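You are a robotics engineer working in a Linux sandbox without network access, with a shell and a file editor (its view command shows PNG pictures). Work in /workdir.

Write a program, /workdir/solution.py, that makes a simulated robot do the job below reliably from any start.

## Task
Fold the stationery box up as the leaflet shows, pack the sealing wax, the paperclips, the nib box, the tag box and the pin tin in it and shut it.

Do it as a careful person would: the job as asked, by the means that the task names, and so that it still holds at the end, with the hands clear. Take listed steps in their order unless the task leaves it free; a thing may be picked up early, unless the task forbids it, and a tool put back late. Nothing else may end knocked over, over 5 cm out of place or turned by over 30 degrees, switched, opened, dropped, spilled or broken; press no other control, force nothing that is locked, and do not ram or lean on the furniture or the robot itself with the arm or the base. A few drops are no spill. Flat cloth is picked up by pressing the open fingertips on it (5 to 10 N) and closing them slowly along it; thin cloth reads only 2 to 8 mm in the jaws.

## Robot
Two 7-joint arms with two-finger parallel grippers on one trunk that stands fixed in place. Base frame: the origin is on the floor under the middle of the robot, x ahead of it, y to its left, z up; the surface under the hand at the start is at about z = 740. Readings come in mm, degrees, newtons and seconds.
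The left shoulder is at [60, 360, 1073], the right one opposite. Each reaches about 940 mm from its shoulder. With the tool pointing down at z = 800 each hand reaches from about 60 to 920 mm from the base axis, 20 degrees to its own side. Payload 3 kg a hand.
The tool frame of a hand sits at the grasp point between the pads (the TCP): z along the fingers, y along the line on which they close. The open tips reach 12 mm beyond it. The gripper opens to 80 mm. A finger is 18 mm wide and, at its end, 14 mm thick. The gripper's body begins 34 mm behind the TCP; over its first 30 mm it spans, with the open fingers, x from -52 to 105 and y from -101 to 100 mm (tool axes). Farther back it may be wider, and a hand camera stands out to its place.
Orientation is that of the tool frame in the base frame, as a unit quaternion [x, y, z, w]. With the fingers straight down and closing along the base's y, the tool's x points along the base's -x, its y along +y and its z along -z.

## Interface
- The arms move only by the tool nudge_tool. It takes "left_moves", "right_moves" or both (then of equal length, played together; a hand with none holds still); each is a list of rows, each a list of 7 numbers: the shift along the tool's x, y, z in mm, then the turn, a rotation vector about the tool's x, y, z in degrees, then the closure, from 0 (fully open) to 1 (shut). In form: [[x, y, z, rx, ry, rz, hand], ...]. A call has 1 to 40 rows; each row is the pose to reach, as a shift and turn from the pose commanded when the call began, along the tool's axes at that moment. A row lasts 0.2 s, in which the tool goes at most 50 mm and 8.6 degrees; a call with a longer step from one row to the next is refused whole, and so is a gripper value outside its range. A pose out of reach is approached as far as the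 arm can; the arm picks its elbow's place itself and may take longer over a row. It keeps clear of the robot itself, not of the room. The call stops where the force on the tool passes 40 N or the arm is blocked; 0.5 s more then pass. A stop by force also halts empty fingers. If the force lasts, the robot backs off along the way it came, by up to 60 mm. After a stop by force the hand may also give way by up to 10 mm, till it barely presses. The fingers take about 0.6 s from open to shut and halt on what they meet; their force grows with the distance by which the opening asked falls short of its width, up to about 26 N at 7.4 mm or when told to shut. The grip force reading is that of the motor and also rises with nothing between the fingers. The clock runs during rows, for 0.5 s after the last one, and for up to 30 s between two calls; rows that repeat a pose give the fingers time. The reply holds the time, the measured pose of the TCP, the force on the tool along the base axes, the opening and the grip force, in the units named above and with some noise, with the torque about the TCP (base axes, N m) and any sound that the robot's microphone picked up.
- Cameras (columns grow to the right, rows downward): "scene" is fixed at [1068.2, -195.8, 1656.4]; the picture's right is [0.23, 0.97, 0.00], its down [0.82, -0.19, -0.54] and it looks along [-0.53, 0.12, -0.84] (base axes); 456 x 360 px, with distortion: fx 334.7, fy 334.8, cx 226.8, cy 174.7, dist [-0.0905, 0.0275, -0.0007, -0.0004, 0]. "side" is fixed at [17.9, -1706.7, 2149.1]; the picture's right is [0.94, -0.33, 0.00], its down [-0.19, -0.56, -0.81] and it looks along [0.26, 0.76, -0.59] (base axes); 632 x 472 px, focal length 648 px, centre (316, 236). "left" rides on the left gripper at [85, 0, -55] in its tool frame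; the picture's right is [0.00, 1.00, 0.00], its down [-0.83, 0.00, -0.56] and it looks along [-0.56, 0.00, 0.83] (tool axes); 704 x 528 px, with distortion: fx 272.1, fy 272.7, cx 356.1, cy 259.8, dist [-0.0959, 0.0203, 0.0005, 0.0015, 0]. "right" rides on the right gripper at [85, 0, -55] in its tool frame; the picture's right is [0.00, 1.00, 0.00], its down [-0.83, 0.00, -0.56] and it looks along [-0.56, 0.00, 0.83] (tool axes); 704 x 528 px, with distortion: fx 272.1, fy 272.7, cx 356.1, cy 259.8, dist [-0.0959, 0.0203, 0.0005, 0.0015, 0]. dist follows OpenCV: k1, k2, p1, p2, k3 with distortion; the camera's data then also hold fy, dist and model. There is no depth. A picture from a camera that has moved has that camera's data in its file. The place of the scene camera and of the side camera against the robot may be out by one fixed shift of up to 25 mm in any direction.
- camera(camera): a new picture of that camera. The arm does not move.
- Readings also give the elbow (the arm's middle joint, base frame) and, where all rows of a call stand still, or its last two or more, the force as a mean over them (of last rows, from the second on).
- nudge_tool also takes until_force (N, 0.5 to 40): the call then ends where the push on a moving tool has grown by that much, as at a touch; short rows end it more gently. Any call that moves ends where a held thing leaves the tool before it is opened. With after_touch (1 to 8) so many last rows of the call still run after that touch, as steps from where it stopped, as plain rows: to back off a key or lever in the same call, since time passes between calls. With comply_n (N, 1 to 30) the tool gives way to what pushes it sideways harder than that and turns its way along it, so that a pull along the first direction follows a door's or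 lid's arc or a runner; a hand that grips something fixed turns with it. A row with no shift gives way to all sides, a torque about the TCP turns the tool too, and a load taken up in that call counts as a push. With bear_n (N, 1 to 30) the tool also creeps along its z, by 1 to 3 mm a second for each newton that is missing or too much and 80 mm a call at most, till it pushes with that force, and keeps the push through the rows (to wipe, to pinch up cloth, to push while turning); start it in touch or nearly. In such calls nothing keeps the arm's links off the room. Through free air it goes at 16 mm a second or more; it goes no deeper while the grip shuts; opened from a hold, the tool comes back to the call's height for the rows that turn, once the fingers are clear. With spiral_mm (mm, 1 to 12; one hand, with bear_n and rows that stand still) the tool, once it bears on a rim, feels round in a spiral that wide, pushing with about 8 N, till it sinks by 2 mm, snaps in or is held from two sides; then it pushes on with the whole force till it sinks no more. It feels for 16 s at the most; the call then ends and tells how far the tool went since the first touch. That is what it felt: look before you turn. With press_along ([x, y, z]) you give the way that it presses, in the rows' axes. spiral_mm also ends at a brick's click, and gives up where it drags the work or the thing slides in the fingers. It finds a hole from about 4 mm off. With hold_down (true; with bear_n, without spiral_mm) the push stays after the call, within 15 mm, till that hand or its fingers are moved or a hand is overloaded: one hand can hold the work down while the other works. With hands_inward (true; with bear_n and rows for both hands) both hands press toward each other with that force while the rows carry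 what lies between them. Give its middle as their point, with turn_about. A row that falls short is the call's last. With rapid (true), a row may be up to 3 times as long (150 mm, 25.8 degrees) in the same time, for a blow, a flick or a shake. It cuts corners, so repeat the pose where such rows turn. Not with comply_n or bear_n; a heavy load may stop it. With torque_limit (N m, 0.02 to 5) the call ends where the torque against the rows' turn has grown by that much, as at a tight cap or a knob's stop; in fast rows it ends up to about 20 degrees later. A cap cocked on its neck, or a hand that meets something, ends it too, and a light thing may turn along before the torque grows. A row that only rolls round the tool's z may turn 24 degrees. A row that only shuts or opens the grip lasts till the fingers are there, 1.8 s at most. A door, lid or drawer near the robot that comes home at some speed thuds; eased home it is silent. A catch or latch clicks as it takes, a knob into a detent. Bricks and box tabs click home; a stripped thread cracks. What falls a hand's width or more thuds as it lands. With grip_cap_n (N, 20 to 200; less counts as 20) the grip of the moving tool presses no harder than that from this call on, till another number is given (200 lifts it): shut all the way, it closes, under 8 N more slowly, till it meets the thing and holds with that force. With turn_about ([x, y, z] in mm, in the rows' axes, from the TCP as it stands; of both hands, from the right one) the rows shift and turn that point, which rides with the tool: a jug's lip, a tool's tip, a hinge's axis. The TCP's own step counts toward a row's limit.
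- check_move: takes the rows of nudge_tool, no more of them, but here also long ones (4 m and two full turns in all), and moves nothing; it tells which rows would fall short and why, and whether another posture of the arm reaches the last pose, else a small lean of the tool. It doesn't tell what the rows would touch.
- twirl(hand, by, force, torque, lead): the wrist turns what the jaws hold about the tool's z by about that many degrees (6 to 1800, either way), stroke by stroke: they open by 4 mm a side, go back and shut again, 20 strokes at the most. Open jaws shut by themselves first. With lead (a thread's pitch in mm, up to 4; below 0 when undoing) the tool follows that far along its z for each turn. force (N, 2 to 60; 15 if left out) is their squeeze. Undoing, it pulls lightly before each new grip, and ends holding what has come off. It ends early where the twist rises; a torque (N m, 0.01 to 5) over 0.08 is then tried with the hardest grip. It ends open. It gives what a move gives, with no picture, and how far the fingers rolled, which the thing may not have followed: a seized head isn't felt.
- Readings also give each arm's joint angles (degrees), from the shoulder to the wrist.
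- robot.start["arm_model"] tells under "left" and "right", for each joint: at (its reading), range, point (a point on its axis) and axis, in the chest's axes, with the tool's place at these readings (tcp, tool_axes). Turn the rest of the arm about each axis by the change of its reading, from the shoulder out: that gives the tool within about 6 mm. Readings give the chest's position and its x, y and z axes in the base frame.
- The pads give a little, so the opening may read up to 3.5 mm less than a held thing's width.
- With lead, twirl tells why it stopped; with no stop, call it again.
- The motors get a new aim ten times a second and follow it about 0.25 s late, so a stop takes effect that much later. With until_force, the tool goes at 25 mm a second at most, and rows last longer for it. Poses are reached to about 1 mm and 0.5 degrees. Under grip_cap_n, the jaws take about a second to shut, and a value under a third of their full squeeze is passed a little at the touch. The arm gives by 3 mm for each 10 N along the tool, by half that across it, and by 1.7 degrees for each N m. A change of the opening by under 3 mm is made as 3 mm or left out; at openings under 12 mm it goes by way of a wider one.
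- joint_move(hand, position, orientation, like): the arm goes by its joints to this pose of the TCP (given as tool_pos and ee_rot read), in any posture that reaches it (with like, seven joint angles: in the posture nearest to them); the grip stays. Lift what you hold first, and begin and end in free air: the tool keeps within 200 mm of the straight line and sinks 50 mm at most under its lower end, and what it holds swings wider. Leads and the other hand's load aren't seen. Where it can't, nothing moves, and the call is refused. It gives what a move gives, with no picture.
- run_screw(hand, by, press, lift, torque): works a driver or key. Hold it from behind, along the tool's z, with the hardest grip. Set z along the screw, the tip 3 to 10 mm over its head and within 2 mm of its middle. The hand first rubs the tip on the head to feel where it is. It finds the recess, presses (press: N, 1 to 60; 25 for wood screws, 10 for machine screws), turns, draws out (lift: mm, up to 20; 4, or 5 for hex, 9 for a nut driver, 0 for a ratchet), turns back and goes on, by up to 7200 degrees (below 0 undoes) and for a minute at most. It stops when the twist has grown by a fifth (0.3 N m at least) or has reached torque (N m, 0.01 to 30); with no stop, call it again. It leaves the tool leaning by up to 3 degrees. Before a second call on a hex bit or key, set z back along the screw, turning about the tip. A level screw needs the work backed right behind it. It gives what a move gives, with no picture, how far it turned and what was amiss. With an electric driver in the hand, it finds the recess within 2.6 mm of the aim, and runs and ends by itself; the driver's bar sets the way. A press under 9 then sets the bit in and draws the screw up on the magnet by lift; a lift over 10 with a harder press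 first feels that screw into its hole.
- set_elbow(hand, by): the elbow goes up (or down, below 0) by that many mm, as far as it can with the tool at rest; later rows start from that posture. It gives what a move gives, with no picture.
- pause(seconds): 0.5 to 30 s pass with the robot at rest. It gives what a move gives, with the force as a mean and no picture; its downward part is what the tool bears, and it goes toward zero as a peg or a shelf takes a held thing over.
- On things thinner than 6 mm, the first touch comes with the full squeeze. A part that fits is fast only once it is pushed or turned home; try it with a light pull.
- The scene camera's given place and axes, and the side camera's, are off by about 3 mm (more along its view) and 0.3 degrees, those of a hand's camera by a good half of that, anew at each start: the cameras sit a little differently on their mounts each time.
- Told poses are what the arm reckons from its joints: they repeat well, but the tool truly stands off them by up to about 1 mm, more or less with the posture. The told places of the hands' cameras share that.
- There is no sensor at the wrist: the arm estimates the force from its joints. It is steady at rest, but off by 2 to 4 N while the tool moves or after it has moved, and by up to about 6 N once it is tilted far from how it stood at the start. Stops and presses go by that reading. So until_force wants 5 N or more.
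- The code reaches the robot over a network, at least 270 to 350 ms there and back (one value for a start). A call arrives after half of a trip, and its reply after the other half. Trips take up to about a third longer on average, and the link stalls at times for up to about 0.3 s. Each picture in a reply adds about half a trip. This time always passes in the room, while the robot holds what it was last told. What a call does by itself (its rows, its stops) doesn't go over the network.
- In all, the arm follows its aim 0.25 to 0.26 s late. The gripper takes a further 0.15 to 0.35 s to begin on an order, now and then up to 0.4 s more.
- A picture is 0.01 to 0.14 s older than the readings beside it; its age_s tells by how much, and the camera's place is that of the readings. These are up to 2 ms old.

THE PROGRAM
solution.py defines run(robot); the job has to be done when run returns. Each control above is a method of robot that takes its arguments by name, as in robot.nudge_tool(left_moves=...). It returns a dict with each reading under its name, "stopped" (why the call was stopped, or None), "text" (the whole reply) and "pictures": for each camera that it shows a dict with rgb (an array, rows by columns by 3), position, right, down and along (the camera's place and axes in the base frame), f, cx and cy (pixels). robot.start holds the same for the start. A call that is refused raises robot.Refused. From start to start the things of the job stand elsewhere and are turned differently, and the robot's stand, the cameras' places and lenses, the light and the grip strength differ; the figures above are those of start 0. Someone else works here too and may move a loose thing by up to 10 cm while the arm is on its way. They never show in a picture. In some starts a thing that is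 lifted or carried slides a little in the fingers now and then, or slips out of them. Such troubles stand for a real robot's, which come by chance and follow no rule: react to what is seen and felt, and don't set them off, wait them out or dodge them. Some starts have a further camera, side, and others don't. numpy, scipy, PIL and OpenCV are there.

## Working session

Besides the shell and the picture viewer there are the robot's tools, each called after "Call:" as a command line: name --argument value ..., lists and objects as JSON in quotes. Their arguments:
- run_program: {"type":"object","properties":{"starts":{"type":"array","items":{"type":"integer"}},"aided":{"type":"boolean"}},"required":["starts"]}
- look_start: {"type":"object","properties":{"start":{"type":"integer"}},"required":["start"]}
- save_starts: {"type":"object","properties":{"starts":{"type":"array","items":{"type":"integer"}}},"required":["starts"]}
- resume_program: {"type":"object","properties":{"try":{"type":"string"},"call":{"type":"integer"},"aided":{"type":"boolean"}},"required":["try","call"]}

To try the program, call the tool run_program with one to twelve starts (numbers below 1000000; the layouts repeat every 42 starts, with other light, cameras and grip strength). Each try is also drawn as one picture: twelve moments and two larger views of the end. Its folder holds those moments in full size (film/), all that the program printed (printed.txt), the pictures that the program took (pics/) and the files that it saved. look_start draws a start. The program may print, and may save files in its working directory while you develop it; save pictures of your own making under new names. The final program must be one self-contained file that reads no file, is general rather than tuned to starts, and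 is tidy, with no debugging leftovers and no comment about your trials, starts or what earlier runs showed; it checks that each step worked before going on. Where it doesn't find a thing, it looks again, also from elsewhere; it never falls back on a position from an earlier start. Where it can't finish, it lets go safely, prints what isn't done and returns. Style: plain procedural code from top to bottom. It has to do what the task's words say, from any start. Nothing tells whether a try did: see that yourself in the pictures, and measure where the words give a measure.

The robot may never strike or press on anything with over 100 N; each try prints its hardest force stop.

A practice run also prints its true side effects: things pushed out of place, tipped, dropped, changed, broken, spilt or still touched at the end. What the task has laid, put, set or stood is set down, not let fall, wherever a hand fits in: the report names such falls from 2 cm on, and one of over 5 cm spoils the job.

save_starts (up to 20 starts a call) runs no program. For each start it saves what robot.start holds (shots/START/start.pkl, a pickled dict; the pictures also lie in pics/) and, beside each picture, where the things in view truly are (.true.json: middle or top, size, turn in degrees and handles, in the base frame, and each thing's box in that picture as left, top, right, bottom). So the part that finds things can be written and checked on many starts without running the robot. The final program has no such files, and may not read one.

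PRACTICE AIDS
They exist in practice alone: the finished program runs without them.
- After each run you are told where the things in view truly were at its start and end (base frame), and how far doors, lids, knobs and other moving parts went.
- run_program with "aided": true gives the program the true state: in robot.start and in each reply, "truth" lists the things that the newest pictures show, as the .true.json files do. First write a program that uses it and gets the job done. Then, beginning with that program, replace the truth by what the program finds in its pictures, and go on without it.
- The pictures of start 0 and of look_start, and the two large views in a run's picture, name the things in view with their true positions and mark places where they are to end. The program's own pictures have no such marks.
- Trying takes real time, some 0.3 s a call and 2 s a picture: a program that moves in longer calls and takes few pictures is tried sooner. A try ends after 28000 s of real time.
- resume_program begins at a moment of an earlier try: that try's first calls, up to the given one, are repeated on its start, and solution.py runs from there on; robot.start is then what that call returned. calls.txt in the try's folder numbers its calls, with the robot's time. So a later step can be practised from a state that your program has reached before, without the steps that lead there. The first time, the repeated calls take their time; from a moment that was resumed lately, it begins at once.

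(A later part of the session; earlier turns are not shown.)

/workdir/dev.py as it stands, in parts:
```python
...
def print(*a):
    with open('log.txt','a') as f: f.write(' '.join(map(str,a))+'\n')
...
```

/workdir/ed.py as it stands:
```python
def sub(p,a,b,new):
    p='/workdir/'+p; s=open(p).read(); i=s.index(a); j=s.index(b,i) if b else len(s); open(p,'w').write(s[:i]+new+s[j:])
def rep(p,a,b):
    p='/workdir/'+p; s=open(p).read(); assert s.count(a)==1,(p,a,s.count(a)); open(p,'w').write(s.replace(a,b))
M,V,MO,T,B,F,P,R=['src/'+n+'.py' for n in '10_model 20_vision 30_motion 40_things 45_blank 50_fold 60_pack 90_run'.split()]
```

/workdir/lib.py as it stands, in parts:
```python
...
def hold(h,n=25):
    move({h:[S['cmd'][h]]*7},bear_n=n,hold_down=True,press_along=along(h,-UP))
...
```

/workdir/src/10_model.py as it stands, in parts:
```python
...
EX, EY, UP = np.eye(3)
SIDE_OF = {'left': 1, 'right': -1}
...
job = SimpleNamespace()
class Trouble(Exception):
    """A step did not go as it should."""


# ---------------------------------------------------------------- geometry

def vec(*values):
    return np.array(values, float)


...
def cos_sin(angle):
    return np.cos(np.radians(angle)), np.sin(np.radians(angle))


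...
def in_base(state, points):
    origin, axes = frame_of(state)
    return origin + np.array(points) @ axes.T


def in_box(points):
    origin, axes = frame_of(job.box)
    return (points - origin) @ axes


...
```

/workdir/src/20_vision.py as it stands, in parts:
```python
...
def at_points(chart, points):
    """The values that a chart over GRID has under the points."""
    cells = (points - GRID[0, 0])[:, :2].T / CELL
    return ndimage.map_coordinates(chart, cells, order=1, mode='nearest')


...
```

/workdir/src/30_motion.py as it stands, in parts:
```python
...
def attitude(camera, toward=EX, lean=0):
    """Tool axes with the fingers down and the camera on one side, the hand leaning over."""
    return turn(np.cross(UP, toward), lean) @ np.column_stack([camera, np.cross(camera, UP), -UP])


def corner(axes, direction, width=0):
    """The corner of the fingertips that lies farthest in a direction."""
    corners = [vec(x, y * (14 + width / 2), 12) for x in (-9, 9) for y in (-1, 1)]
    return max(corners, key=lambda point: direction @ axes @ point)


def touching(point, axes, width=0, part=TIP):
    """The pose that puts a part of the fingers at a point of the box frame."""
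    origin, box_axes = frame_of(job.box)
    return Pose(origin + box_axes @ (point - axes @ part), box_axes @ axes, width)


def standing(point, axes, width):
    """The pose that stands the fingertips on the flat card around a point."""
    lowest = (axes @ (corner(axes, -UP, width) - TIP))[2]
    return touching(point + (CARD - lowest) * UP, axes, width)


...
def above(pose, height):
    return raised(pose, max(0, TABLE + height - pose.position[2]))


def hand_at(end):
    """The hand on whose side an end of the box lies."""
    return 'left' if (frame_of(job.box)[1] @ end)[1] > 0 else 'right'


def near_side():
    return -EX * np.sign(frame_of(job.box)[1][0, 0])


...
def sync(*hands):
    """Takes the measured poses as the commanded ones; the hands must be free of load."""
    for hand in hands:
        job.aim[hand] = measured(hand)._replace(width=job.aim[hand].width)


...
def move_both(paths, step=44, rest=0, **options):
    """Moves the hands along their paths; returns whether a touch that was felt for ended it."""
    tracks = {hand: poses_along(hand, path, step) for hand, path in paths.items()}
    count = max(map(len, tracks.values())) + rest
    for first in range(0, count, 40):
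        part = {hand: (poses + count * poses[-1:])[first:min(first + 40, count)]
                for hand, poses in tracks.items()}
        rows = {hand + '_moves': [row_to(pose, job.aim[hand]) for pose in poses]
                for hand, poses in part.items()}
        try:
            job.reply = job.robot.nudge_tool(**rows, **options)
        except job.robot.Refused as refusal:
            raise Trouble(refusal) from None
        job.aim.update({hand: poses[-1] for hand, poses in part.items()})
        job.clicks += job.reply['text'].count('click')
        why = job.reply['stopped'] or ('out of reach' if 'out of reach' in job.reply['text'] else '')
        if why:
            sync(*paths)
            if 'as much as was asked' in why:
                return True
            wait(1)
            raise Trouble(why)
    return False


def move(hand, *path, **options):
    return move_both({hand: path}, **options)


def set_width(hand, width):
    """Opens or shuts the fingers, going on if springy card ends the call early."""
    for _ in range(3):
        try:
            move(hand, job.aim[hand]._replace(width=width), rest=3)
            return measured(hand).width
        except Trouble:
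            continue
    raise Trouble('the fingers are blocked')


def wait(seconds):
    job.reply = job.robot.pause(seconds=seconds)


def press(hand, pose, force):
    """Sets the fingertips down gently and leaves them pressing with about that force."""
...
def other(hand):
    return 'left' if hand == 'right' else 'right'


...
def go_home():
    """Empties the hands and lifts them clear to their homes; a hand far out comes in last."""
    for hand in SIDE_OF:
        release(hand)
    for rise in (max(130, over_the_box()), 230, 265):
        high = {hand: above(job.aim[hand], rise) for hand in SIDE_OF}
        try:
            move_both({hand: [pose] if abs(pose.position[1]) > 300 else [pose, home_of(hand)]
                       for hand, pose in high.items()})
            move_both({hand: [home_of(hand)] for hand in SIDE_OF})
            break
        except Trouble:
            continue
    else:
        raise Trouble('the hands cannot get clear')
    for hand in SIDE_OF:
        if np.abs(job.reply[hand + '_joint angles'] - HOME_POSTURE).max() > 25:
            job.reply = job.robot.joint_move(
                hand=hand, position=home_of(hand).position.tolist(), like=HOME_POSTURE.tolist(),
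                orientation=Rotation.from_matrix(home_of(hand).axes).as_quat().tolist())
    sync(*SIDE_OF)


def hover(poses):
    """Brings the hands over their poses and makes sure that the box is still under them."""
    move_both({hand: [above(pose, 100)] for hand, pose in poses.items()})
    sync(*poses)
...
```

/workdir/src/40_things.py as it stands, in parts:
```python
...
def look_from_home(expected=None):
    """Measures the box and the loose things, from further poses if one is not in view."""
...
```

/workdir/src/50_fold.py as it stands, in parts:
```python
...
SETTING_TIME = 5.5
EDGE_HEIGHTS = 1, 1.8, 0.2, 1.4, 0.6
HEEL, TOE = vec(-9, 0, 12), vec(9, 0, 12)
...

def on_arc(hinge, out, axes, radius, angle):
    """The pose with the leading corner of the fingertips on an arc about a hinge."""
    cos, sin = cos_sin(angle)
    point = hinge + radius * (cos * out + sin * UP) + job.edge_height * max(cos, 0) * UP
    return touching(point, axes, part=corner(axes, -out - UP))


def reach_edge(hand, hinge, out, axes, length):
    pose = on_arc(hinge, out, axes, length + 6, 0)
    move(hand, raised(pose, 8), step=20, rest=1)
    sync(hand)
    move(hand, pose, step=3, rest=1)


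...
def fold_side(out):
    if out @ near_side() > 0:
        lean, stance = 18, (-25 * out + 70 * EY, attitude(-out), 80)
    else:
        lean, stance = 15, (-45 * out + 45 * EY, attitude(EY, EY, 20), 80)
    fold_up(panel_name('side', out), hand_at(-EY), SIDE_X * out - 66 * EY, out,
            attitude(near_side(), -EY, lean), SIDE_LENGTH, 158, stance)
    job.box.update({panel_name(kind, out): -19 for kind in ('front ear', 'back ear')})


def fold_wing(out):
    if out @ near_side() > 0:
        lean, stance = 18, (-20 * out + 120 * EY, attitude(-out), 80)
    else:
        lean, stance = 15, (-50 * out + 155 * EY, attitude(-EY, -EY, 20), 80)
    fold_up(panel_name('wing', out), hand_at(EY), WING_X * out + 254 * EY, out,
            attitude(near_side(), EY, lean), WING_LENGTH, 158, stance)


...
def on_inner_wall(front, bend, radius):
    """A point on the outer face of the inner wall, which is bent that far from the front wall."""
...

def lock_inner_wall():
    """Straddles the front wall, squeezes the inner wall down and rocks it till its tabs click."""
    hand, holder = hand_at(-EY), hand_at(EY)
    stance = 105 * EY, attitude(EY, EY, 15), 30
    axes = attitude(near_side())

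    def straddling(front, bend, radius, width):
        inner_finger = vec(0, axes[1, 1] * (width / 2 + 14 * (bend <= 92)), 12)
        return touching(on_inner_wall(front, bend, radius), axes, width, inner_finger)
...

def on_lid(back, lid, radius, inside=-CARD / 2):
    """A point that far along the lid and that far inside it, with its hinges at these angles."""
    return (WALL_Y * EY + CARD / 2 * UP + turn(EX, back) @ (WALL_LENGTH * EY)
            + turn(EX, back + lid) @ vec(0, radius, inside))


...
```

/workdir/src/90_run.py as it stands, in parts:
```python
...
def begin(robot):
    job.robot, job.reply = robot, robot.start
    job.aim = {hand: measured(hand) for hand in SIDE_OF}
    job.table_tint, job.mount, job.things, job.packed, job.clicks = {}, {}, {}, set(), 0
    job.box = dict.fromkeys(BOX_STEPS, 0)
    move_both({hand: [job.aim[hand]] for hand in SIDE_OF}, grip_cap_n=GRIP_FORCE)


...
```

```bash
cd /workdir && cat dev.py; cat m_edge.py; cat lifts.py; cat brief.sh; ls runs | tail -30
```

```text
# ======================= practice-only hooks
import pickle, base64, time, sys, traceback
np.set_printoptions(suppress=True,linewidth=200,formatter={'float_kind':lambda x:f'{x:.1f}'})
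D=SimpleNamespace(thing={},n=0,truth={},fresh={},looks=[],states={},pics=[],taken=0)
def print(*a):
    with open('log.txt','a') as f: f.write(' '.join(map(str,a))+'\n')
KNOWN={'stops so far'}|{h+k for h in SIDE_OF for k in('_tool_pos','_ee_rot','_force','_still pressing with','_mean force','_moment','_grip_width','_grip_force','_joint angles','_elbow'," joints allow a turn about the tool's z of")}|{'t','chest position','chest axes'}
NAMES={'left side':'side-','right side':'side+','left front ear':'front ear-','right front ear':'front ear+','left back ear':'back ear-','right back ear':'back ear+','front wall':'front','wall top':'roll','inner wall':'inner','back wall':'back','lid':'lid','lid flap':'flap','left lid wing':'wing-','right lid wing':'wing+'}
def short(k): return {'front ear+':'fe+','front ear-':'fe-','back ear+':'be+','back ear-':'be-'}.get(k,k)
def fmt(s): return ' '.join(f'{short(k)}={v:.0f}' if k not in('x','y','yaw','z') else f'{v:.1f}' for k,v in s.items())
def true_state(tr):
    tr={t['name'].replace('stationery box ',''):t for t in tr.values()}; s={}
    if 'stationery box' in tr:
        c=np.array(tr['stationery box']['centre'][:2]); P={'back wall':(0,81.5),'front wall':(0,-81.5),'left side':(-96.5,0),'right side':(96.5,0)}
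        a=np.array([(0,0)]+[P[n] for n in P if n in tr],float); b=np.array([c]+[tr[n]['pivot'][:2] for n in P if n in tr],float); a0=a-a.mean(0);b0=b-b.mean(0)
        yaw=np.degrees(np.arctan2((a0[:,0]*b0[:,1]-a0[:,1]*b0[:,0]).sum(),(a0*b0).sum())) if len(a)>2 else tr['stationery box']['yaw']
        c=b.mean(0)-turn(UP,yaw)[:2,:2]@a.mean(0); s={'x':c[0],'y':c[1],'yaw':yaw}
        if tr['stationery box']['tilt']: s['tilt']=tr['stationery box']['tilt']
    s.update({NAMES[n]:tr[n]['now'] for n in NAMES if n in tr}); return s
class Proxy:
    def __init__(s,r): s.r=r; s.start=r.start; s.Refused=r.Refused; s.last={}
    def __getattr__(s,name):
        def call(**k):
            r=getattr(s.r,name)(**k); D.n+=1
            tr={t['name']:t for t in r.get('truth') or []}; D.truth.update(tr)
            if name=='camera': D.fresh.update(tr); D.pics.append(D.taken); D.taken+=1; return r
            if name=='check_move': return r
            D.fresh=dict(tr); D.pics=[]
            with open('joints.txt','a') as f: f.write(f"{D.n} {[r[h+k_] for k_ in('_joint angles','_elbow','_tool_pos') for h in SIDE_OF]}\n")
            fr=[f for f in traceback.extract_stack()[:-1] if f.name not in('move','move_both','call','<genexpr>')][-2:]
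            line=f"  {D.n} {r['t']:.0f}s {'>'.join(f.name for f in fr)}"
            for h in SIDE_OF:
                f=np.array(r[h+'_force'])
                if (h+'_moves' in k or name=='pause' or np.linalg.norm(f)>32) and hasattr(job,'box'):
                    o,A=frame_of(job.box); R=Rotation.from_quat(r[h+'_ee_rot']).as_matrix()
                    line+=f" |{h[0]} {A.T@(r[h+'_tool_pos']+12*R[:,2]-o)} F{np.round(A.T@f).astype(int)}"+(f" w{r[h+'_grip_width']:.0f}" if r[h+'_grip_width']>1 else '')+(f" g{r[h+'_grip_force']:.0f}" if fr[-1].name=='set_width' else '')
            st=true_state(tr); ch={k_:v for k_,v in st.items() if abs(v-s.last.get(k_,0))>=1.5}
            if {'x','y','yaw'}&set(ch): ch={**{k_:st[k_] for k_ in('x','y','yaw')},**ch}
            s.last.update(ch); print(line,'|',fmt(ch))
            for n in THINGS:
                if n not in tr: continue
                c=np.array(tr[n]['centre']); h=min(SIDE_OF,key=lambda h:np.linalg.norm(c-r[h+'_tool_pos'])); R=Rotation.from_quat(r[h+'_ee_rot']).as_matrix()
                held=np.linalg.norm(c-r[h+'_tool_pos'])<40 and r[h+'_grip_force']>8 and r[h+'_grip_width']>10
                now=np.array([*(R.T@(c-r[h+'_tool_pos']) if held else c-[0,0,TABLE]),tr[n]['tilt']]); was=D.thing.get(n)
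                if was and was[0]==held and abs(now-was[1]).max()<2.5: continue
                if was: print('   ~' if was[0]==held else '   =',D.n,n,'held' if held else 'free',now,*(['was',was[1]] if was[0]==held else []))
                D.thing[n]=held,now
            extra=[l for l in r['text'].split('\n') if l.split(':')[0] not in KNOWN]
            if extra: print('   !',D.n,[e[:230] for e in extra])
            return r
        return call
def wrap(name):
    def deco(f):
        g=globals()[name]; globals()[name]=lambda *a,**k:f(g,*a,**k)
    return deco
@wrap('take_view')
def _(g,hand):
    v=g(hand); v.k=D.taken-1; v.w=measured(hand).width; return v
def keep(kind,views,**k):
    D.looks.append(dict(kind=kind,n=D.n,pics=[v.k for v in views],widths=[v.w for v in views],truth=dict(D.fresh),tint=job.table_tint,mount=job.mount,**k)); pickle.dump(D.looks,open('looks.pkl','wb'))
@wrap('measure_box')
def _(g,views,expected=None,*a):
    before=dict(job.box); st=true_state(D.fresh); t=time.process_time()
    keep('box',views,before=before,expected=expected,true=st)
    try: r=g(views,expected,*a)
    except Trouble as e:
        print('LOOK failed',e); r=None
        if not USE_TRUTH: raise
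    keys=['x','y','yaw',*(expected or {})]
    err={k:(job.box[k]-st[k]+180)%360-180 for k in keys if k in st and k in job.box}
    print(f"LOOK {D.n} {fmt({k:job.box.get(k,0) for k in keys})}"+(f" ERR {fmt(err)}" if err else ''),f'{time.process_time()-t:.1f}s')
    if USE_TRUTH: job.box={**job.box,**(expected or {}),**{k:v for k,v in st.items() if k!='tilt' and(abs(v)>3 or k in job.box)}}
    return r
@wrap('find_things')
def _(g,views,names,tumbled=False):
    keep('things',views,names=list(names),box=dict(job.box),things=dict(job.things),tumbled=tumbled)
    old={n:dict(s) for n,s in job.things.items()}; t0=time.process_time(); r=g(views,names,tumbled); o=[]
    for n in names:
        if n in r: o.append(n+' MISSING'); continue
        s=job.things[n]; t=D.fresh.get(n); c,A=frame_of(s); tilt=np.degrees(np.arccos(min(abs(A[2,2]),1)))
        e=t and np.array([*(c-t['centre']),tilt-min(t['tilt'],180-t['tilt'])])
        if tumbled or n not in old or np.hypot(s['x']-old[n]['x'],s['y']-old[n]['y'])>6 or (t and abs(e).max()>4): o.append(f"{n} {in_box(c)} yaw{(s['yaw']-job.box['yaw'])%180:.0f} tilt{tilt:.0f}"+(f' err{e}' if t else ''))
    if o: print('SEEN' if tumbled else 'THINGS',D.n,'; '.join(o),f'{time.process_time()-t0:.1f}s')
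    return r
@wrap('look_down')
def _(g,*a,**k):
    r=g(*a,**k); mark('down'); return r
for _n in ('pack','put_aside','shove'):
    @wrap(_n)
    def _(g,hand,name,*a,_n=_n):
        print('DO',D.n,_n,hand,name,in_box(frame_of(job.things[name])[0])); return g(hand,name,*a)
def mark(tag):
    print('MARK',D.n,f"{job.reply['t']:.0f}s",tag,*[np.round(job.reply[h+'_joint angles']).astype(int)[[0,2,4]] for h in SIDE_OF])
    D.states[D.n]={k:(np.float16(v) if isinstance(v,np.ndarray) and v.size>1000 and v.dtype!=bool else v) for k,v in vars(job).items() if k not in('robot','reply','aim')}
    D.states[D.n]['aim']={h:tuple(p) for h,p in job.aim.items()}
    D.states[D.n]=pickle.loads(pickle.dumps(D.states[D.n]))
    pickle.dump(D.states,open('states.pkl','wb'))
@wrap('look_from_home')
def _(g,*a,**k):
    r=g(*a,**k); mark([f.name for f in traceback.extract_stack()][-3]); return r
_run=run
def run(robot):
    try:
        if RESUME is None and 'main' not in globals(): return _run(Proxy(robot))
        p=Proxy(robot)
        if RESUME:
            import zlib
            D.n,st=pickle.loads(zlib.decompress(base64.b64decode(RESUME)))
            if 'left_tool_pos' not in p.start: p.start=p.pause(seconds=.5)
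            for n_,s_ in st['things'].items(): s_['z']=max(s_['z'],THINGS[n_][2]/2)
        begin(p)
        if RESUME:
            vars(job).update({k:(np.float64(v) if isinstance(v,np.ndarray) and v.dtype==np.float16 else v) for k,v in st.items()}); job.aim={h:Pose(*v) for h,v in job.aim.items()}
        main()
    except Exception: print(traceback.format_exc())
def main():
    job.edge_height=0; n=near_side()
    for tag,hand,hinge,out,axes,length,stance,keys in (
        ('inner',hand_at(-EY),-131*EY,-EY,attitude(-EY,n,16),51.5,(50*EY,attitude(EY,EY,12),80),('front','roll','inner')),
        ('flap',hand_at(EY),FLAP_Y*EY,EY,attitude(EY,n,15),FLAP_LENGTH,(155*EY,attitude(-EY,-EY,12),80),('flap',)),
        ('wing',hand_at(EY),WING_X*n+254*EY,n,attitude(n,EY,18),WING_LENGTH,(-20*n+120*EY,attitude(-n),80),(panel_name('wing',n),))):
        holder=other(hand)
        hover({holder: standing(*stance), hand: on_arc(hinge,out,axes,length, 0)})
        press(holder, standing(*stance), 24)
        push=lambda:job.reply[hand+'_force']@(frame_of(job.box)[1]@out)
        for dz in (0,1,1.7):
            for pre in (4.5,7,9.5):
                h=hinge+dz*UP
                try:
                    reach_edge(hand,h,out,axes,length); f0=push(); b0=sum(true_state(D.truth).get(k,-99) for k in keys)
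                    move(hand, on_arc(h - pre * out, out, axes, length, 0), step=3, rest=1)
                    p=measured(hand); z=(p.position+p.axes@corner(p.axes,-UP))[2]-TABLE; f=push()-f0
                    move(hand, *(on_arc(h - pre * out, out, axes, length, a) for a in (4.5,9)), step=6, rest=1)
                    st=true_state(D.truth); print('RES',tag,dz,pre,f"z={z:.1f} F={f:.0f}>{push()-f0:.0f} bend {b0:.1f}>{sum(st.get(k,-99) for k in keys):.1f}")
                    tap=lambda z:raised(on_arc(hinge,out,axes,length-22,0),z)
                    move(hand, on_arc(h, out, axes, length + 5, 9),raised(on_arc(h, out, axes, length + 5, 9),8),tap(14),tap(6), step=12)
                    move(hand,tap(1),tap(1),tap(9),step=3)
                except Trouble as e:
                    print('RES',tag,dz,pre,e); move(hand,raised(job.aim[hand],20)); sync(holder); move(holder,raised(job.aim[holder],20)); look(); press(holder, standing(*stance), 24)
            look()
        go_home()
import sys,glob,re
for d in sorted(glob.glob('/workdir/runs/'+sys.argv[1])):
    L=[l for l in open(d+'/log.txt') if re.match(r'  \d',l)]; o=[]
    for i,l in enumerate(L):
        if 'lift_edge>reach_edge' in L[i-1] and '>lift_edge' in l:
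            g=lambda l:re.search(r'\[(\S+) (\S+) (\S+)\] F\[ *(\S+) +(\S+) +(\S+)\].*\|(.*)',l)
            a,b=g(l),g(L[i+1]); F=lambda m:max(abs(int(m[4])),abs(int(m[5])))
            o.append(f"z{a[3]} F{F(a)}>{F(b)} {' '.join(w for w in b[7].split() if '=' in w)}")
    print(d[-8:],' | '.join(o))
#!/bin/bash
for d in $(ls -d /workdir/runs/* | sort -V | tail -${1:-1}); do echo "## $d"; grep -E "${2:-^   [!~]|MARK|Trying|Stopped|Error|Refused|HELD|MISSING|folded,|failed}" $d/log.txt | sed -e 's/approached as far as the arm can//' -e 's/; the commanded pose.*//' -e 's/ \[[-0-9 ]*\] \[[-0-9 ]*\]$//' | cut -c1-170 | awk '/^MARK/{printf "%s:%s ",$2,substr($4,1,5);m=1;next}{if(m)print "";m=0;print}'; echo; done
076_start0
077_start0
077_start1
077_start22
077_start38
078_start2
078_start3
078_start4
078_start5
078_start6
078_start7
078_start8
078_start9
079_start8
080_start2
081_start38
082_start2
082_start5
082_start8
082_start9
083_start2
084_start2
085_start6
085_start7
085_start8
085_start9
086_start2
087_start2
088_start2
089_start2
```

```bash
cd /workdir && awk '/^MARK 205/{p=1} p{print} /^MARK 2[4-9][0-9]/{exit}' runs/085_start6/log.txt | cut -c1-260 | head -70; echo ----; for s in 7 8 9; do grep -n "lock_inner_wall" -A1 runs/085_start$s/log.txt | grep -v '^--' | cut -c1-200 | tail -16; echo; done
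```

```text
MARK 205 466s fold [7 8 1] [14  1  0]
  206 472s lock_inner_wall>hover |l [0.9 -139.8 112.3] F[ 1 -2 -1] w60 |r [0.1 105.2 88.7] F[2 0 1] w29 | 
LOOK 208 632.2 68.7 180.9 ERR -0.8 -1.3 0.2 0.2s
  209 475s lock_inner_wall>press |r [-0.7 104.4 9.2] F[1 0 1] w29 | 
  210 478s lock_inner_wall>press |r [-0.4 104.0 5.7] F[ 4  0 14] w29 | 
  211 480s fold>lock_inner_wall |l [0.2 -138.8 86.8] F[ 2  0 -1] w60 | 
  212 484s fold>lock_inner_wall |l [0.4 -76.5 53.1] F[ 1 -1  1] w60 | fe+=89 front=86 roll=77 inner=18
  213 485s fold>lock_inner_wall |l [0.3 -72.0 42.8] F[1 1 4] w55 | fe-=90 roll=86 inner=23
  214 487s fold>lock_inner_wall |l [0.6 -70.1 31.3] F[0 1 4] w44 | front=88 roll=97 inner=28
  215 488s fold>lock_inner_wall |l [0.3 -70.0 20.8] F[3 2 4] w32 | inner=46
  216 490s fold>lock_inner_wall |l [0.2 -74.0 19.4] F[ 1 -1  2] w19 | roll=90 inner=72
   ! 216 ['stopped in row 1 (left hand): the held thing left the tool; the commanded pose is now the measured one']
  217 492s lock_inner_wall>wait |l [0.2 -74.1 19.5] F[ 2 -2  2] w19 |r [-0.5 104.0 6.0] F[0 1 1] w29 | 
  218 494s lock_inner_wall>set_width |l [-0.3 -73.7 18.6] F[ 2 -1 -1] w80 g0 | fe-=89 fe+=87 front=59 roll=62 inner=40
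  219 496s fold>lock_inner_wall |l [-0.6 -54.2 28.7] F[ 1 -1 -1] w80 | 633.3 60.3 -178.9 tilt=2 front=62 roll=56 inner=38 back=2
Trying again: stopped in row 1 (left hand): the held thing left the tool; the commanded pose is now the measured one.
  220 502s look_from_home>go_home |l [89.0 -159.5 253.2] F[ 0 -1 -1] w80 |r [96.3 297.7 259.2] F[-1 -3 -1] w80 | 633.6 54.4 -179.1 front=50
  221 503s look_from_home>go_home |l [89.1 -159.5 253.3] F[ 0 -1 -1] w80 |r [96.3 297.6 259.0] F[-1 -3 -1] w80 | 
LOOK 223 633.1 55.3 180.8 front=51 roll=73 inner=86 ERR -0.5 0.9 -0.2 front=0 roll=16 inner=48 0.9s
MARK 223 503s fold [10  6  0] [12  3  1]
DO 223 put_aside right sealing wax [55.0 411.6 9.0]
  224 510s pick>come_over |l [90.8 -176.0 253.1] F[ 1 -1  0] w80 |r [55.5 412.1 207.6] F[ 0 -2  2] w80 | 
  226 512s put_aside>pick |r [53.9 413.0 59.6] F[ 0 -1  2] w54 | 
  228 515s put_aside>pick |r [53.9 413.4 43.4] F[0 0 0] w54 | 
  229 517s pick>lower |r [54.1 413.6 8.6] F[ 0 -2  1] w54 | 
  230 519s pick>lower |r [54.0 413.6 4.0] F[-1  0  0] w54 | 
  231 521s pick>set_width |r [54.0 413.6 3.9] F[-1  0  0] w39 g24 | 
   = 231 sealing wax held [-0.8 -0.7 6.9 0.0]
  232 525s put_aside>carry |l [90.8 -176.0 253.1] F[ 1 -2  1] w80 |r [53.9 429.1 23.3] F[-1  0 -2] w39 | 
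  233 526s put_aside>lower |r [54.5 429.5 9.1] F[ 0 -3  0] w39 | 
  234 528s put_aside>lower |r [54.2 429.7 4.8] F[-1 -2  0] w39 | 
  235 530s let_go>set_width |r [54.2 429.6 4.9] F[-1 -2  0] w46 g0 | 
   = 235 sealing wax free [585.0 -374.0 9.0 0.0]
  236 531s put_aside>let_go |r [53.8 429.6 34.7] F[-1 -1 -2] w46 | 
  237 537s _>look_down |l [90.8 -176.0 253.1] F[ 1 -2  0] w80 |r [14.2 475.2 208.4] F[ 0 -2  0] w80 | 
  239 540s _>look_down |l [90.8 -176.0 253.1] F[ 1 -1  0] w80 |r [13.1 385.5 208.4] F[ 0 -1 -1] w80 | 
THINGS 240 sealing wax [55.3 428.5 9.0] yaw114 tilt0 err[-1.5 0.1 0.0 0.0] 0.1s
SEEN 240 sealing wax [55.3 428.5 9.0] yaw114 tilt0 err[-1.5 0.1 0.0 0.0] 0.7s
MARK 240 540s down [10  5  0] [12 -9  2]
----
276:  315 667s lock_inner_wall>press |l [0.0 104.9 5.1] F[-4  4 13] w29 | 
277:  316 668s lock_inner_wall>press |l [0.0 104.9 5.0] F[-5  5 17] w29 | 
278:  317 670s fold>lock_inner_wall |r [-0.1 -138.5 87.2] F[1 0 2] w59 | 
279:  318 674s fold>lock_inner_wall |r [-0.8 -76.4 53.0] F[ 2 -2  2] w59 | fe-=89 fe+=89 front=85 roll=75 inner=20
280:  319 676s fold>lock_inner_wall |r [-0.4 -71.4 42.9] F[1 0 4] w55 | fe-=91 fe+=91 front=87 roll=84 inner=25
281:  320 677s fold>lock_inner_wall |r [-0.3 -69.9 31.0] F[0 0 5] w45 | roll=96 inner=30
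282:  321 679s fold>lock_inner_wall |r [-0.5 -69.6 21.3] F[1 1 6] w31 | roll=98 inner=47
283:  322 680s fold>lock_inner_wall |r [0.0 -73.2 18.5] F[ 1 -4  6] w23 | front=90 inner=60
284:  323 683s fold>lock_inner_wall |r [0.2 -74.0 18.8] F[2 0 4] w21 | roll=95 inner=65
285:  324 686s fold>lock_inner_wall |r [-0.0 -76.4 19.6] F[-1 -1  7] w16 | roll=81 inner=85
286:  325 690s fold>lock_inner_wall |r [0.3 -76.0 18.8] F[ 0 -2  7] w17 | roll=76 inner=92
287:  326 695s fold>lock_inner_wall |r [0.4 -77.6 18.4] F[ 0 -3  6] w12 | roll=70 inner=110
288:  327 700s fold>lock_inner_wall |r [0.2 -78.9 17.0] F[ 2 -6  4] w10 | roll=80 inner=100
289-   ! 327 ['heard: click, click']
290:  328 702s lock_inner_wall>set_width |r [-0.1 -79.0 16.6] F[0 0 1] w28 g0 | 
291-  329 707s look_from_home>go_home |l [-84.9 305.3 253.9] F[2 1 1] w80 |r [-101.9 -155.3 252.8] F[1 0 1] w80 | 

266:  275 632s lock_inner_wall>press |l [-0.9 104.8 9.6] F[0 0 2] w30 | 
267:  276 634s lock_inner_wall>press |l [0.7 104.9 5.3] F[-4  1 15] w30 | 
268:  277 636s fold>lock_inner_wall |r [-0.8 -139.2 86.1] F[ 0  0 -1] w60 | 
269:  278 640s fold>lock_inner_wall |r [-0.3 -76.6 52.4] F[-2 -1  0] w60 | fe-=88 fe+=88 front=77 roll=76 inner=28
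270:  279 642s fold>lock_inner_wall |r [-0.5 -73.0 41.5] F[0 0 2] w55 | front=80 roll=80 inner=37
271:  280 644s fold>lock_inner_wall |r [0.2 -70.3 31.3] F[-1  1  4] w45 | front=84 roll=73 inner=58
272:  281 645s fold>lock_inner_wall |r [-0.6 -71.0 18.8] F[-1  2  2] w32 | front=88 roll=96 inner=52
273:  282 646s fold>lock_inner_wall |r [-0.5 -72.9 16.1] F[-3  1  4] w23 | inner=62
274:  283 649s fold>lock_inner_wall |r [-0.5 -73.8 16.3] F[0 5 3] w20 | roll=88 inner=75
275:  284 653s fold>lock_inner_wall |r [-0.4 -76.5 16.7] F[-1  3  4] w13 | fe-=90 fe+=90 roll=72 inner=102
276:  285 657s fold>lock_inner_wall |r [-0.3 -77.2 16.9] F[-2 -3  4] w13 | front=90 roll=69 inner=104
277:  286 662s fold>lock_inner_wall |r [-0.2 -76.8 16.5] F[1 3 4] w12 | inner=110
278:  287 666s fold>lock_inner_wall |r [-0.0 -78.2 16.0] F[-1 -6  4] w10 | roll=81 inner=100
279-   ! 287 ['heard: click, click']
280:  288 669s lock_inner_wall>set_width |r [-0.2 -78.2 16.1] F[ 0 -1  0] w28 g0 | inner=98
281-  289 674s look_from_home>go_home |l [-47.9 229.4 253.2] F[ 1 -1 -2] w80 |r [-45.1 -230.5 252.7] F[-1  1  0] w80 | 

185:  199 486s lock_inner_wall>press |r [-0.3 104.3 5.2] F[ 4  0 12] w30 | 
186:  200 488s lock_inner_wall>press |r [-0.2 104.3 5.2] F[ 5  0 15] w30 | 
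187:  201 489s fold>lock_inner_wall |l [0.2 -139.1 87.1] F[ 1 -1  0] w60 | 
188:  202 494s fold>lock_inner_wall |l [0.1 -77.5 52.7] F[ 1 -2  2] w60 | fe-=89 fe+=90 front=86 roll=77 inner=19
189:  203 495s fold>lock_inner_wall |l [0.0 -72.3 42.0] F[ 1 -1  5] w55 | fe-=91 front=88 roll=88 inner=22
190:  204 497s fold>lock_inner_wall |l [-0.4 -71.1 31.5] F[ 1 -1  7] w45 | fe-=89 roll=91 inner=38
191:  205 498s fold>lock_inner_wall |l [0.2 -70.8 20.8] F[0 1 5] w32 | roll=97 inner=50
192:  206 500s fold>lock_inner_wall |l [0.1 -72.3 17.3] F[3 2 4] w22 | inner=62
193:  207 503s fold>lock_inner_wall |l [-0.1 -73.3 17.3] F[3 3 6] w19 | front=89 roll=88 inner=75
194:  208 506s fold>lock_inner_wall |l [-0.3 -76.3 18.0] F[2 3 5] w13 | roll=71 inner=104
195:  209 511s fold>lock_inner_wall |l [-0.1 -78.4 17.2] F[ 3 -3  2] w9 | inner=110
196:  210 515s fold>lock_inner_wall |l [-0.2 -76.3 17.2] F[-1  3  3] w12 | roll=67 inner=113
197:  211 520s fold>lock_inner_wall |l [-0.2 -78.4 17.2] F[ 2 -5  3] w9 | roll=80 inner=100
198-   ! 211 ['heard: click, click']
199:  212 522s lock_inner_wall>set_width |l [-0.1 -78.2 17.0] F[ 0 -1  0] w28 g0 | 
200-  213 528s look_from_home>go_home |l [3.6 -157.1 253.5] F[1 0 0] w80 |r [6.7 303.3 252.9] F[ 1  0 -1] w80 | 
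```

```bash
cd /workdir && python3 lifts.py '077*'; python3 lifts.py '082*'; python3 lifts.py '085*'; grep RES runs/087_start2/log.txt
```

```text
7_start0 z6.4 F14>10 side+=36 | z2.6 F7>1 side-=6 | z3.3 F12>6 front=2 roll=42 inner=15 | z6.3 F13>9 wing+=37 | z3.9 F10>5 wing-=27 | z3.0 F16>11 flap=36
7_start1 z5.5 F13>8 side-=36 | z3.9 F8>7 side+=29 | z3.4 F13>7 roll=43 inner=15 | z5.9 F16>12 wing-=36 | z4.5 F9>6 wing+=26 | z4.2 F13>1  | z3.4 F15>11 flap=32
_start22 z5.8 F12>7 side+=36 | z2.9 F7>2 side-=2 | z3.3 F13>9 roll=43 inner=16 | z4.7 F12>9 wing+=35 | z2.2 F6>6 wing-=26 | z3.6 F15>15 flap=33
_start38 z5.0 F8>6 side-=35 | z3.9 F10>8 side+=32 | z3.2 F13>6 roll=44 inner=15 | z5.8 F12>9 wing-=37 | z3.9 F11>9 wing+=30 | z2.9 F13>13 flap=34
2_start2 z6.8 F14>7 side-=37 | z4.8 F10>8 side+=30 | z3.3 F2>2  | z3.5 F13>0  | z3.4 F17>1  | z3.7 F13>3 
2_start5 z5.6 F14>9 side+=36 | z4.5 F10>5 side-=30 | z3.2 F14>6 roll=45 inner=15 | z5.6 F12>6 wing+=36 | z4.6 F11>8 wing-=27 | z3.2 F14>12 flap=33
2_start8 z6.2 F12>8 side+=37 | z4.6 F10>2 side-=6 | z3.2 F14>6 roll=44 inner=15 | z6.5 F14>10 wing+=37 | z4.3 F8>6 wing-=28 | z4.5 F7>4 wing-=42 | z3.2 F13>11 flap=34
2_start9 z5.5 F13>8 side-=36 | z4.4 F32>1  | z3.6 F35>2  | z4.5 F12>8 side+=30 | z3.1 F16>2  | z3.4 F16>8 front=6 roll=41 inner=15 | z3.6 F11>9 wing-=33 | z4.5 F15>9 wing+=28 | z3.0 F16>12 flap=37
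5_start6 z7.0 F10>4 side-=36 | z4.7 F7>1 side+=8 | z4.7 F11>5 roll=45 inner=15
5_start7 z7.2 F14>8 side+=37 | z4.8 F9>1  | z5.3 F10>6 side-=34 | z4.6 F13>4 roll=48 inner=15 | z6.6 F13>9 wing+=37 | z5.7 F9>2 wing-=8 | z4.4 F17>12 flap=36
5_start8 z7.3 F10>6 side+=37 | z5.5 F11>2 side-=8 | z4.4 F13>7 front=2 roll=45 inner=15 | z6.6 F13>9 wing+=35 | z5.3 F10>1 wing-=5 | z4.4 F12>9 flap=36
5_start9 z7.0 F12>8 side-=37 | z5.1 F9>1 side+=7 | z5.7 F7>3 side+=44 | z4.4 F14>6 front=2 roll=43 inner=15 | z5.7 F10>8 wing-=36 | z5.7 F9>2 wing+=5 | z5.3 F18>1  | z5.4 F16>2 flap=10
RES inner 0 4.5 z=0.4 F=12>10 bend 0.0>6.0
RES inner 0 7 z=0.6 F=15>13 bend 0.0>6.5
RES inner 0 9.5 z=0.3 F=19>16 bend 0.0>6.9
RES inner 1 4.5 z=1.0 F=11>10 bend 0.0>6.4
RES inner 1 7 z=0.7 F=14>13 bend 0.0>6.9
RES inner 1 9.5 z=1.3 F=17>17 bend 0.0>8.2
RES inner 1.7 4.5 z=1.3 F=8>7 bend 0.0>6.5
RES inner 1.7 7 z=0.8 F=14>12 bend 0.0>8.0
RES inner 1.7 9.5 z=1.4 F=18>14 bend 0.0>9.1
RES flap 0 4.5 z=0.6 F=12>14 bend 0.0>5.4
RES flap 0 7 z=0.6 F=14>13 bend 0.0>5.2
RES flap 0 9.5 z=0.5 F=18>15 bend 0.0>6.6
RES flap 1 4.5 z=0.8 F=8>9 bend 0.0>7.2
RES flap 1 7 z=1.2 F=13>12 bend 0.0>7.7
RES flap 1 9.5 z=1.1 F=20>17 bend 0.0>8.8
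RES flap 1.7 4.5 z=1.2 F=8>7 bend 0.0>7.7
RES flap 1.7 7 z=1.9 F=10>11 bend 0.0>7.6
RES flap 1.7 9.5 z=1.8 F=17>16 bend 0.0>7.8
RES wing 0 4.5 z=0.8 F=9>5 bend 0.1>5.9
RES wing 0 7 z=0.9 F=9>6 bend 0.0>6.0
RES wing 0 9.5 z=0.7 F=14>7 bend 0.0>5.3
RES wing 1 4.5 z=0.9 F=10>7 bend 0.0>6.6
RES wing 1 7 z=1.6 F=15>11 bend 0.0>6.2
RES wing 1 9.5 z=0.7 F=15>11 bend 0.0>6.3
RES wing 1.7 4.5 z=1.3 F=11>8 bend 0.0>6.7
RES wing 1.7 7 z=1.5 F=14>11 bend 0.0>6.8
RES wing 1.7 9.5 z=1.6 F=14>11 bend 0.0>7.4
```

```bash
cd /workdir && ls runs/089_start2/pics | tail; grep -n "leant" -B3 -A1 runs/*/log.txt | cut -c1-260 | tail -50; cat m_arm.py
```

```text
250_right.json
250_right.png
260_left.json
260_left.png
261_right.json
261_right.png
267_scene.json
267_scene.png
268_side.json
268_side.png
runs/061_start0/log.txt-8-415.1 push | l [137.1 238.8 6.7] F[11.7 4.2 0.5] | @564,-40,-11 lbe=66 llw=91 ls=89 rbe=67 rlw=4 rs=89
runs/061_start0/log.txt-9-417.8 lift | l [129.2 238.2 27.3] F[7.9 4.3 -0.3] | @564,-40,-11 lbe=66 llw=91 ls=89 rbe=67 rlw=35 rs=89
runs/061_start0/log.txt-10-419.1 released | @564,-40,-11 lbe=66 llw=91 ls=89 rbe=67 rlw=13 rs=89
runs/061_start0/log.txt:11:   ! 431.5 ['the left forearm leant on something, up to 11 N']
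runs/061_start0/log.txt-12-435.2 swing 158 | l [71.9 236.7 18.4] F[0.2 1.2 5.2] | @565,-39,-11 lbe=66 llw=91 ls=89 rbe=67 rlw=156 rs=89
--
runs/077_start38/log.txt-242-  254 572s fold_up>reach_edge |r [147.2 237.6 11.5] F[ 0  0 -1] | 
runs/077_start38/log.txt-243-  255 574s fold_up>reach_edge |r [147.3 238.6 3.7] F[0 0 1] | 
runs/077_start38/log.txt-244-  256 581s fold_wing>fold_up |r [72.9 238.8 19.5] F[ 2 -2  2] | wing+=151
runs/077_start38/log.txt:245:   ! 256 ['the right forearm leant on something, up to 8 N']
runs/077_start38/log.txt-246-  257 588s fold_up>wait |l [-21.0 120.4 2.5] F[-2  2 21] w80 |r [72.8 238.9 19.4] F[ 1 -1  2] | 
runs/077_start38/log.txt:247:   ! 257 ['the right forearm leant on something, up to 9 N']
runs/077_start38/log.txt-248-  258 590s fold_wing>fold_up |r [144.6 239.5 35.5] F[-1  0 -1] | wing+=89
runs/077_start38/log.txt:249:   ! 258 ['the right forearm leant on something, up to 9 N']
runs/077_start38/log.txt-250-  259 597s look_from_home>go_home |l [13.9 -159.6 252.5] F[2 0 0] w80 |r [-6.4 300.6 255.0] F[-1  1 -1] w80 | 
--
runs/087_start2/log.txt-152-  337 704s main>press |l [-20.6 120.3 3.2] F[ 6 -5 23] w80 | 
runs/087_start2/log.txt-153-  338 707s main>reach_edge |r [147.5 240.4 13.3] F[-2  0  2] | 
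runs/087_start2/log.txt-154-  339 709s main>reach_edge |r [147.4 241.1 5.1] F[-1  0  4] | 
runs/087_start2/log.txt:155:   ! 339 ['the right forearm leant on something, up to 4 N']
runs/087_start2/log.txt-156-  340 711s run>main |r [139.9 241.1 5.2] F[8 2 6] | 566.2 71.1 179.3
def main():
    job.edge_height=0; n=near_side()
    for tag,hand,hinge,out,axes,length,stance in (
        ('inner',hand_at(-EY),-131*EY,-EY,attitude(-EY,n,16),51.5,(50*EY,attitude(EY,EY,12),80)),
        ('flap',hand_at(EY),FLAP_Y*EY,EY,attitude(EY,n,15),FLAP_LENGTH,(155*EY,attitude(-EY,-EY,12),80)),
        ('wing',hand_at(EY),WING_X*n+254*EY,n,attitude(n,EY,18),WING_LENGTH,(-20*n+120*EY,attitude(-n),80))):
        holder=other(hand)
        hover({holder: standing(*stance), hand: on_arc(hinge,out,axes,length, 0)})
        press(holder, standing(*stance), 24)
        reach_edge(hand,hinge,out,axes,length)
        if tag!='wing': go_home()
    for c in ('scene','side'):
        with suppress(Exception): job.robot.camera(camera=c)
```

```bash
cd /workdir && python3 -c "
from PIL import Image
a=Image.open('runs/089_start2/pics/267_scene.png').resize((912,720)); b=Image.open('runs/089_start2/pics/268_side.png').crop((130,60,430,360)).resize((720,720))
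m=Image.new('RGB',(1632,720)); m.paste(a,(0,0)); m.paste(b,(912,0)); m.save('pics/m12.png')"; for r in 087 088 089; do echo $r; tail -2 runs/${r}_start2/joints.txt; done; grep -E '^(339|338|340) ' runs/087_start2/joints.txt; grep MARK runs/077_start38/log.txt | tail -14
```

```text
087
088
089
222 [[20.1, 49.4, 19.5, 97.3, -25.1, 37.4, -128.1], [29.5, 20.6, 3.5, 147.6, 82.3, 13.8, -46.9], [323.0, 234.1, 1220.2], [221.0, -263.1, 1339.9], [581.5, -50.0, 755.2], [409.8, -169.1, 764.1]]
223 [[20.1, 49.4, 19.5, 97.2, -25.1, 37.4, -128.1], [29.1, 22.3, 4.0, 146.4, 85.4, 13.1, -50.2], [323.0, 234.1, 1220.2], [229.0, -260.1, 1334.1], [581.6, -50.0, 755.2], [411.1, -169.3, 756.3]]
MARK 158 326s fold [21 -6  0] [-3 18  2]
MARK 174 376s fold [18 -3  0] [19 -4  0]
MARK 201 446s fold [ 1 14  1] [16 -1  0]
MARK 221 496s fold [7 8 1] [14  1  0]
MARK 241 542s fold [ 4 11  0] [14  1  0]
MARK 262 602s fold [ 3 12  1] [6 9 1]
MARK 282 648s fold [ 2 13  1] [ 3 13  1]
MARK 306 713s fold [-2 17  2] [ 5 10  1]
MARK 325 750s pack_things [11  4  0] [ 5 10  1]
MARK 344 787s pack_things [10  5  1] [14  2  0]
MARK 363 821s pack_things [19 -4  0] [14  2  0]
MARK 373 840s pack_things [19 -4  0] [13  2  0]
MARK 392 877s pack_things [15  0  0] [13  2  0]
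MARK 411 914s pack_things [14  2  0] [14  2  0]tail: cannot open 'runs/087_start2/joints.txt' for reading: No such file or directory
tail: cannot open 'runs/088_start2/joints.txt' for reading: No such file or directory
grep: runs/087_start2/joints.txt: No such file or directory
```

View /workdir/pics/m12.png

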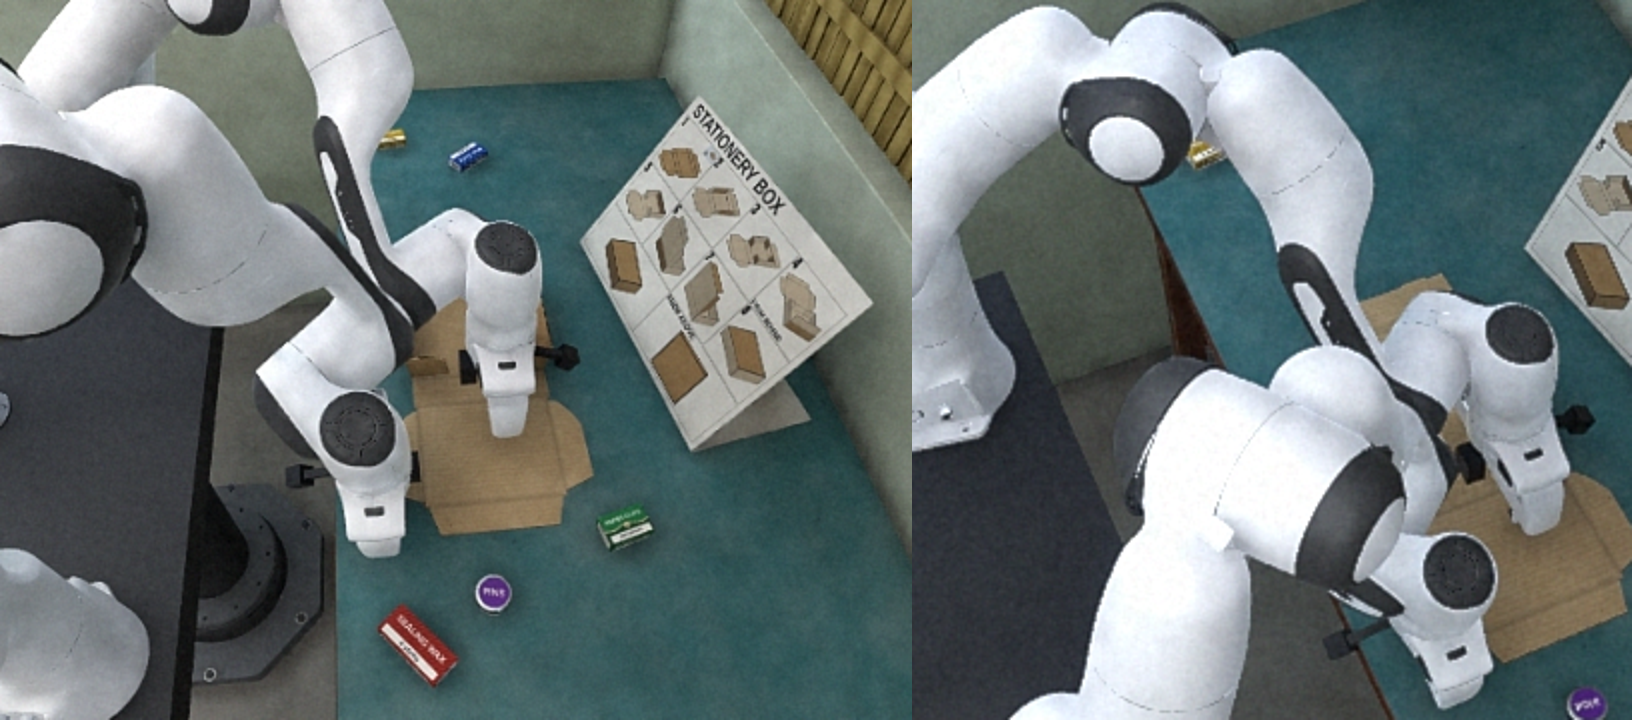

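```bash
cd /workdir && python3 - <<'E'
from ed import *
rep(M,'''    """A step did not go as it should."""
''','''    """A step did not go as it should."""


class Slip(Trouble):
    """A move ended because the fingers lost their hold."""
''')
rep(MO,'''            sync(*paths)
            if 'as much as was asked' in why:
                return True
            wait(1)
            raise Trouble(why)
''','''            sync(*SIDE_OF)
            if 'as much as was asked' in why:
                return True
            wait(1)
            raise (Slip if 'left the tool' in why else Trouble)(why)
''')
rep(MO,'''def set_width(hand, width):''','''def squeeze(hand, pose, **options):
    """Moves a hand that has card in its fingers while the other hand holds the box down.

    Card that gives way ends the move and the other hand's push, so both are taken up again.
    """
    holding = job.aim[other(hand)]
    for _ in range(4):
        try:
            return move(hand, pose, **options)
        except Slip:
            move(other(hand), holding, step=1.5)
    raise Trouble('the fingers keep losing their hold')


def set_width(hand, width):''')
rep(F,'EDGE_HEIGHTS = 1, 1.8, 0.2, 1.4, 0.6','EDGE_HEIGHTS = 0.2, 0.8, -0.2, 1.4, 0.5')
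sub(F,'def on_arc','def reach_edge','''def on_arc(hinge, out, axes, radius, angle):
    """The pose with the leading corner of the fingertips on an arc about a hinge.

    Near the table's edge the arc starts higher, so that the corner does not catch on that.
    """
    cos, sin = cos_sin(angle)
    to_edge = at_points(job.to_edge, in_base(job.box, [hinge + radius * out]))[0]
    height = job.edge_height + np.interp(abs(to_edge), (20, 30), (0.9, 0))
    point = hinge + radius * (cos * out + sin * UP) + height * max(cos, 0) * UP
    return touching(point, axes, part=corner(axes, -out - UP))


''')
rep(F,'lean, stance = 18, (-25 * out + 70 * EY','lean, stance = 22, (-25 * out + 70 * EY')
rep(F,'lean, stance = 18, (-20 * out + 120 * EY','lean, stance = 22, (-20 * out + 116 * EY')
sub(F,'def lock_inner_wall','def on_lid','''def pushing_inner_wall(front, bend, radius, width):
    """The pose with the inner finger on the inner wall and the other outside the front wall."""
    axes = attitude(near_side())
    inner_finger = vec(0, axes[1, 1] * (width / 2 + 14 * (bend <= 92)), 12)
    return touching(on_inner_wall(front, bend, radius), axes, width, inner_finger)


def pushing_front_wall(y, z, lean, width):
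    """The pose with the outer finger's pad at that place and the other over the inner wall."""
    axes = attitude(near_side(), -EY, lean)
    return touching(vec(0, y, z), axes, width, vec(0, -np.sign(axes[1, 1]) * width / 2, 12))


def way_astride():
    """The way that brings the fingers astride the front wall, with the inner wall rolled down.

    An inner wall that has been rolled before is too limp to take the front wall up with it.
    """
    if job.rolled:
        return [pushing_front_wall(*place) for place in (
            (-125, 28, 28, 80), (-106, 33, 28, 80), (-96, 39, 28, 80), (-86, 42, 28, 80),
            (-86, 42, 28, 46), (-86, 42, 0, 41), (-86, 31, 0, 38))]
    return [pushing_inner_wall(*place) for place in (
        (52, 60, 43, 60), (55, 85, 43, 60), (70, 88, 43, 60), (88, 92, 44, 60), (88, 110, 33, 55),
        (88, 130, 35, 45))]


def lock_inner_wall():
    """Straddles the front wall, squeezes the inner wall down and rocks it till its tabs click."""
    hand, holder = hand_at(-EY), hand_at(EY)
    stance = 105 * EY, attitude(EY, EY, 15), 30
    start, *way = way_astride()
    hover({holder: standing(*stance), hand: above(start, 125)})
    press(holder, standing(*stance), 16)
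    move(hand, start, step=15)
    job.clicks = 0
    try:
        for pose in (*way, pushing_inner_wall(88, 150, 38, 32)):
            squeeze(hand, pose, step=5, rest=1)
        job.rolled = True
        squeeze(hand, pushing_front_wall(-83, 16, 0, 22), step=3)
        squeeze(hand, pushing_front_wall(-75, 16, 0, 0), step=2, rest=8)
        for leans in ((10, -4), (12, -5), (14, -6), (16, -6), (16, -6)):
            for lean in leans:
                squeeze(hand, pushing_front_wall(-76, 16, lean, 0), step=1, rest=3)
            if job.clicks >= 2:
                return
        raise Trouble('the tabs did not click')
    finally:
        set_width(hand, 28 if job.clicks else 80)
        if not job.clicks:
            move(hand, pushing_front_wall(-108, max(in_box(job.aim[hand].position)[2], 30), 0, 80),
                 step=5)


''')
rep(R,'''    job.table_tint, job.mount, job.things, job.packed, job.clicks = {}, {}, {}, set(), 0
''','''    job.table_tint, job.mount, job.things, job.packed = {}, {}, {}, set()
    job.clicks, job.rolled = 0, False
''')
E
cat > m_lock.py <<'E'
def main():
    job.rolled=True; job.edge_height=0
    try: lock_inner_wall()
    except Trouble as e: print('T',e)
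    look_from_home({'front': 90, 'roll': 80, 'inner': 99})
E
./build.py main=m_lock.py from=085_start6:223
```

```text
(no output)
```

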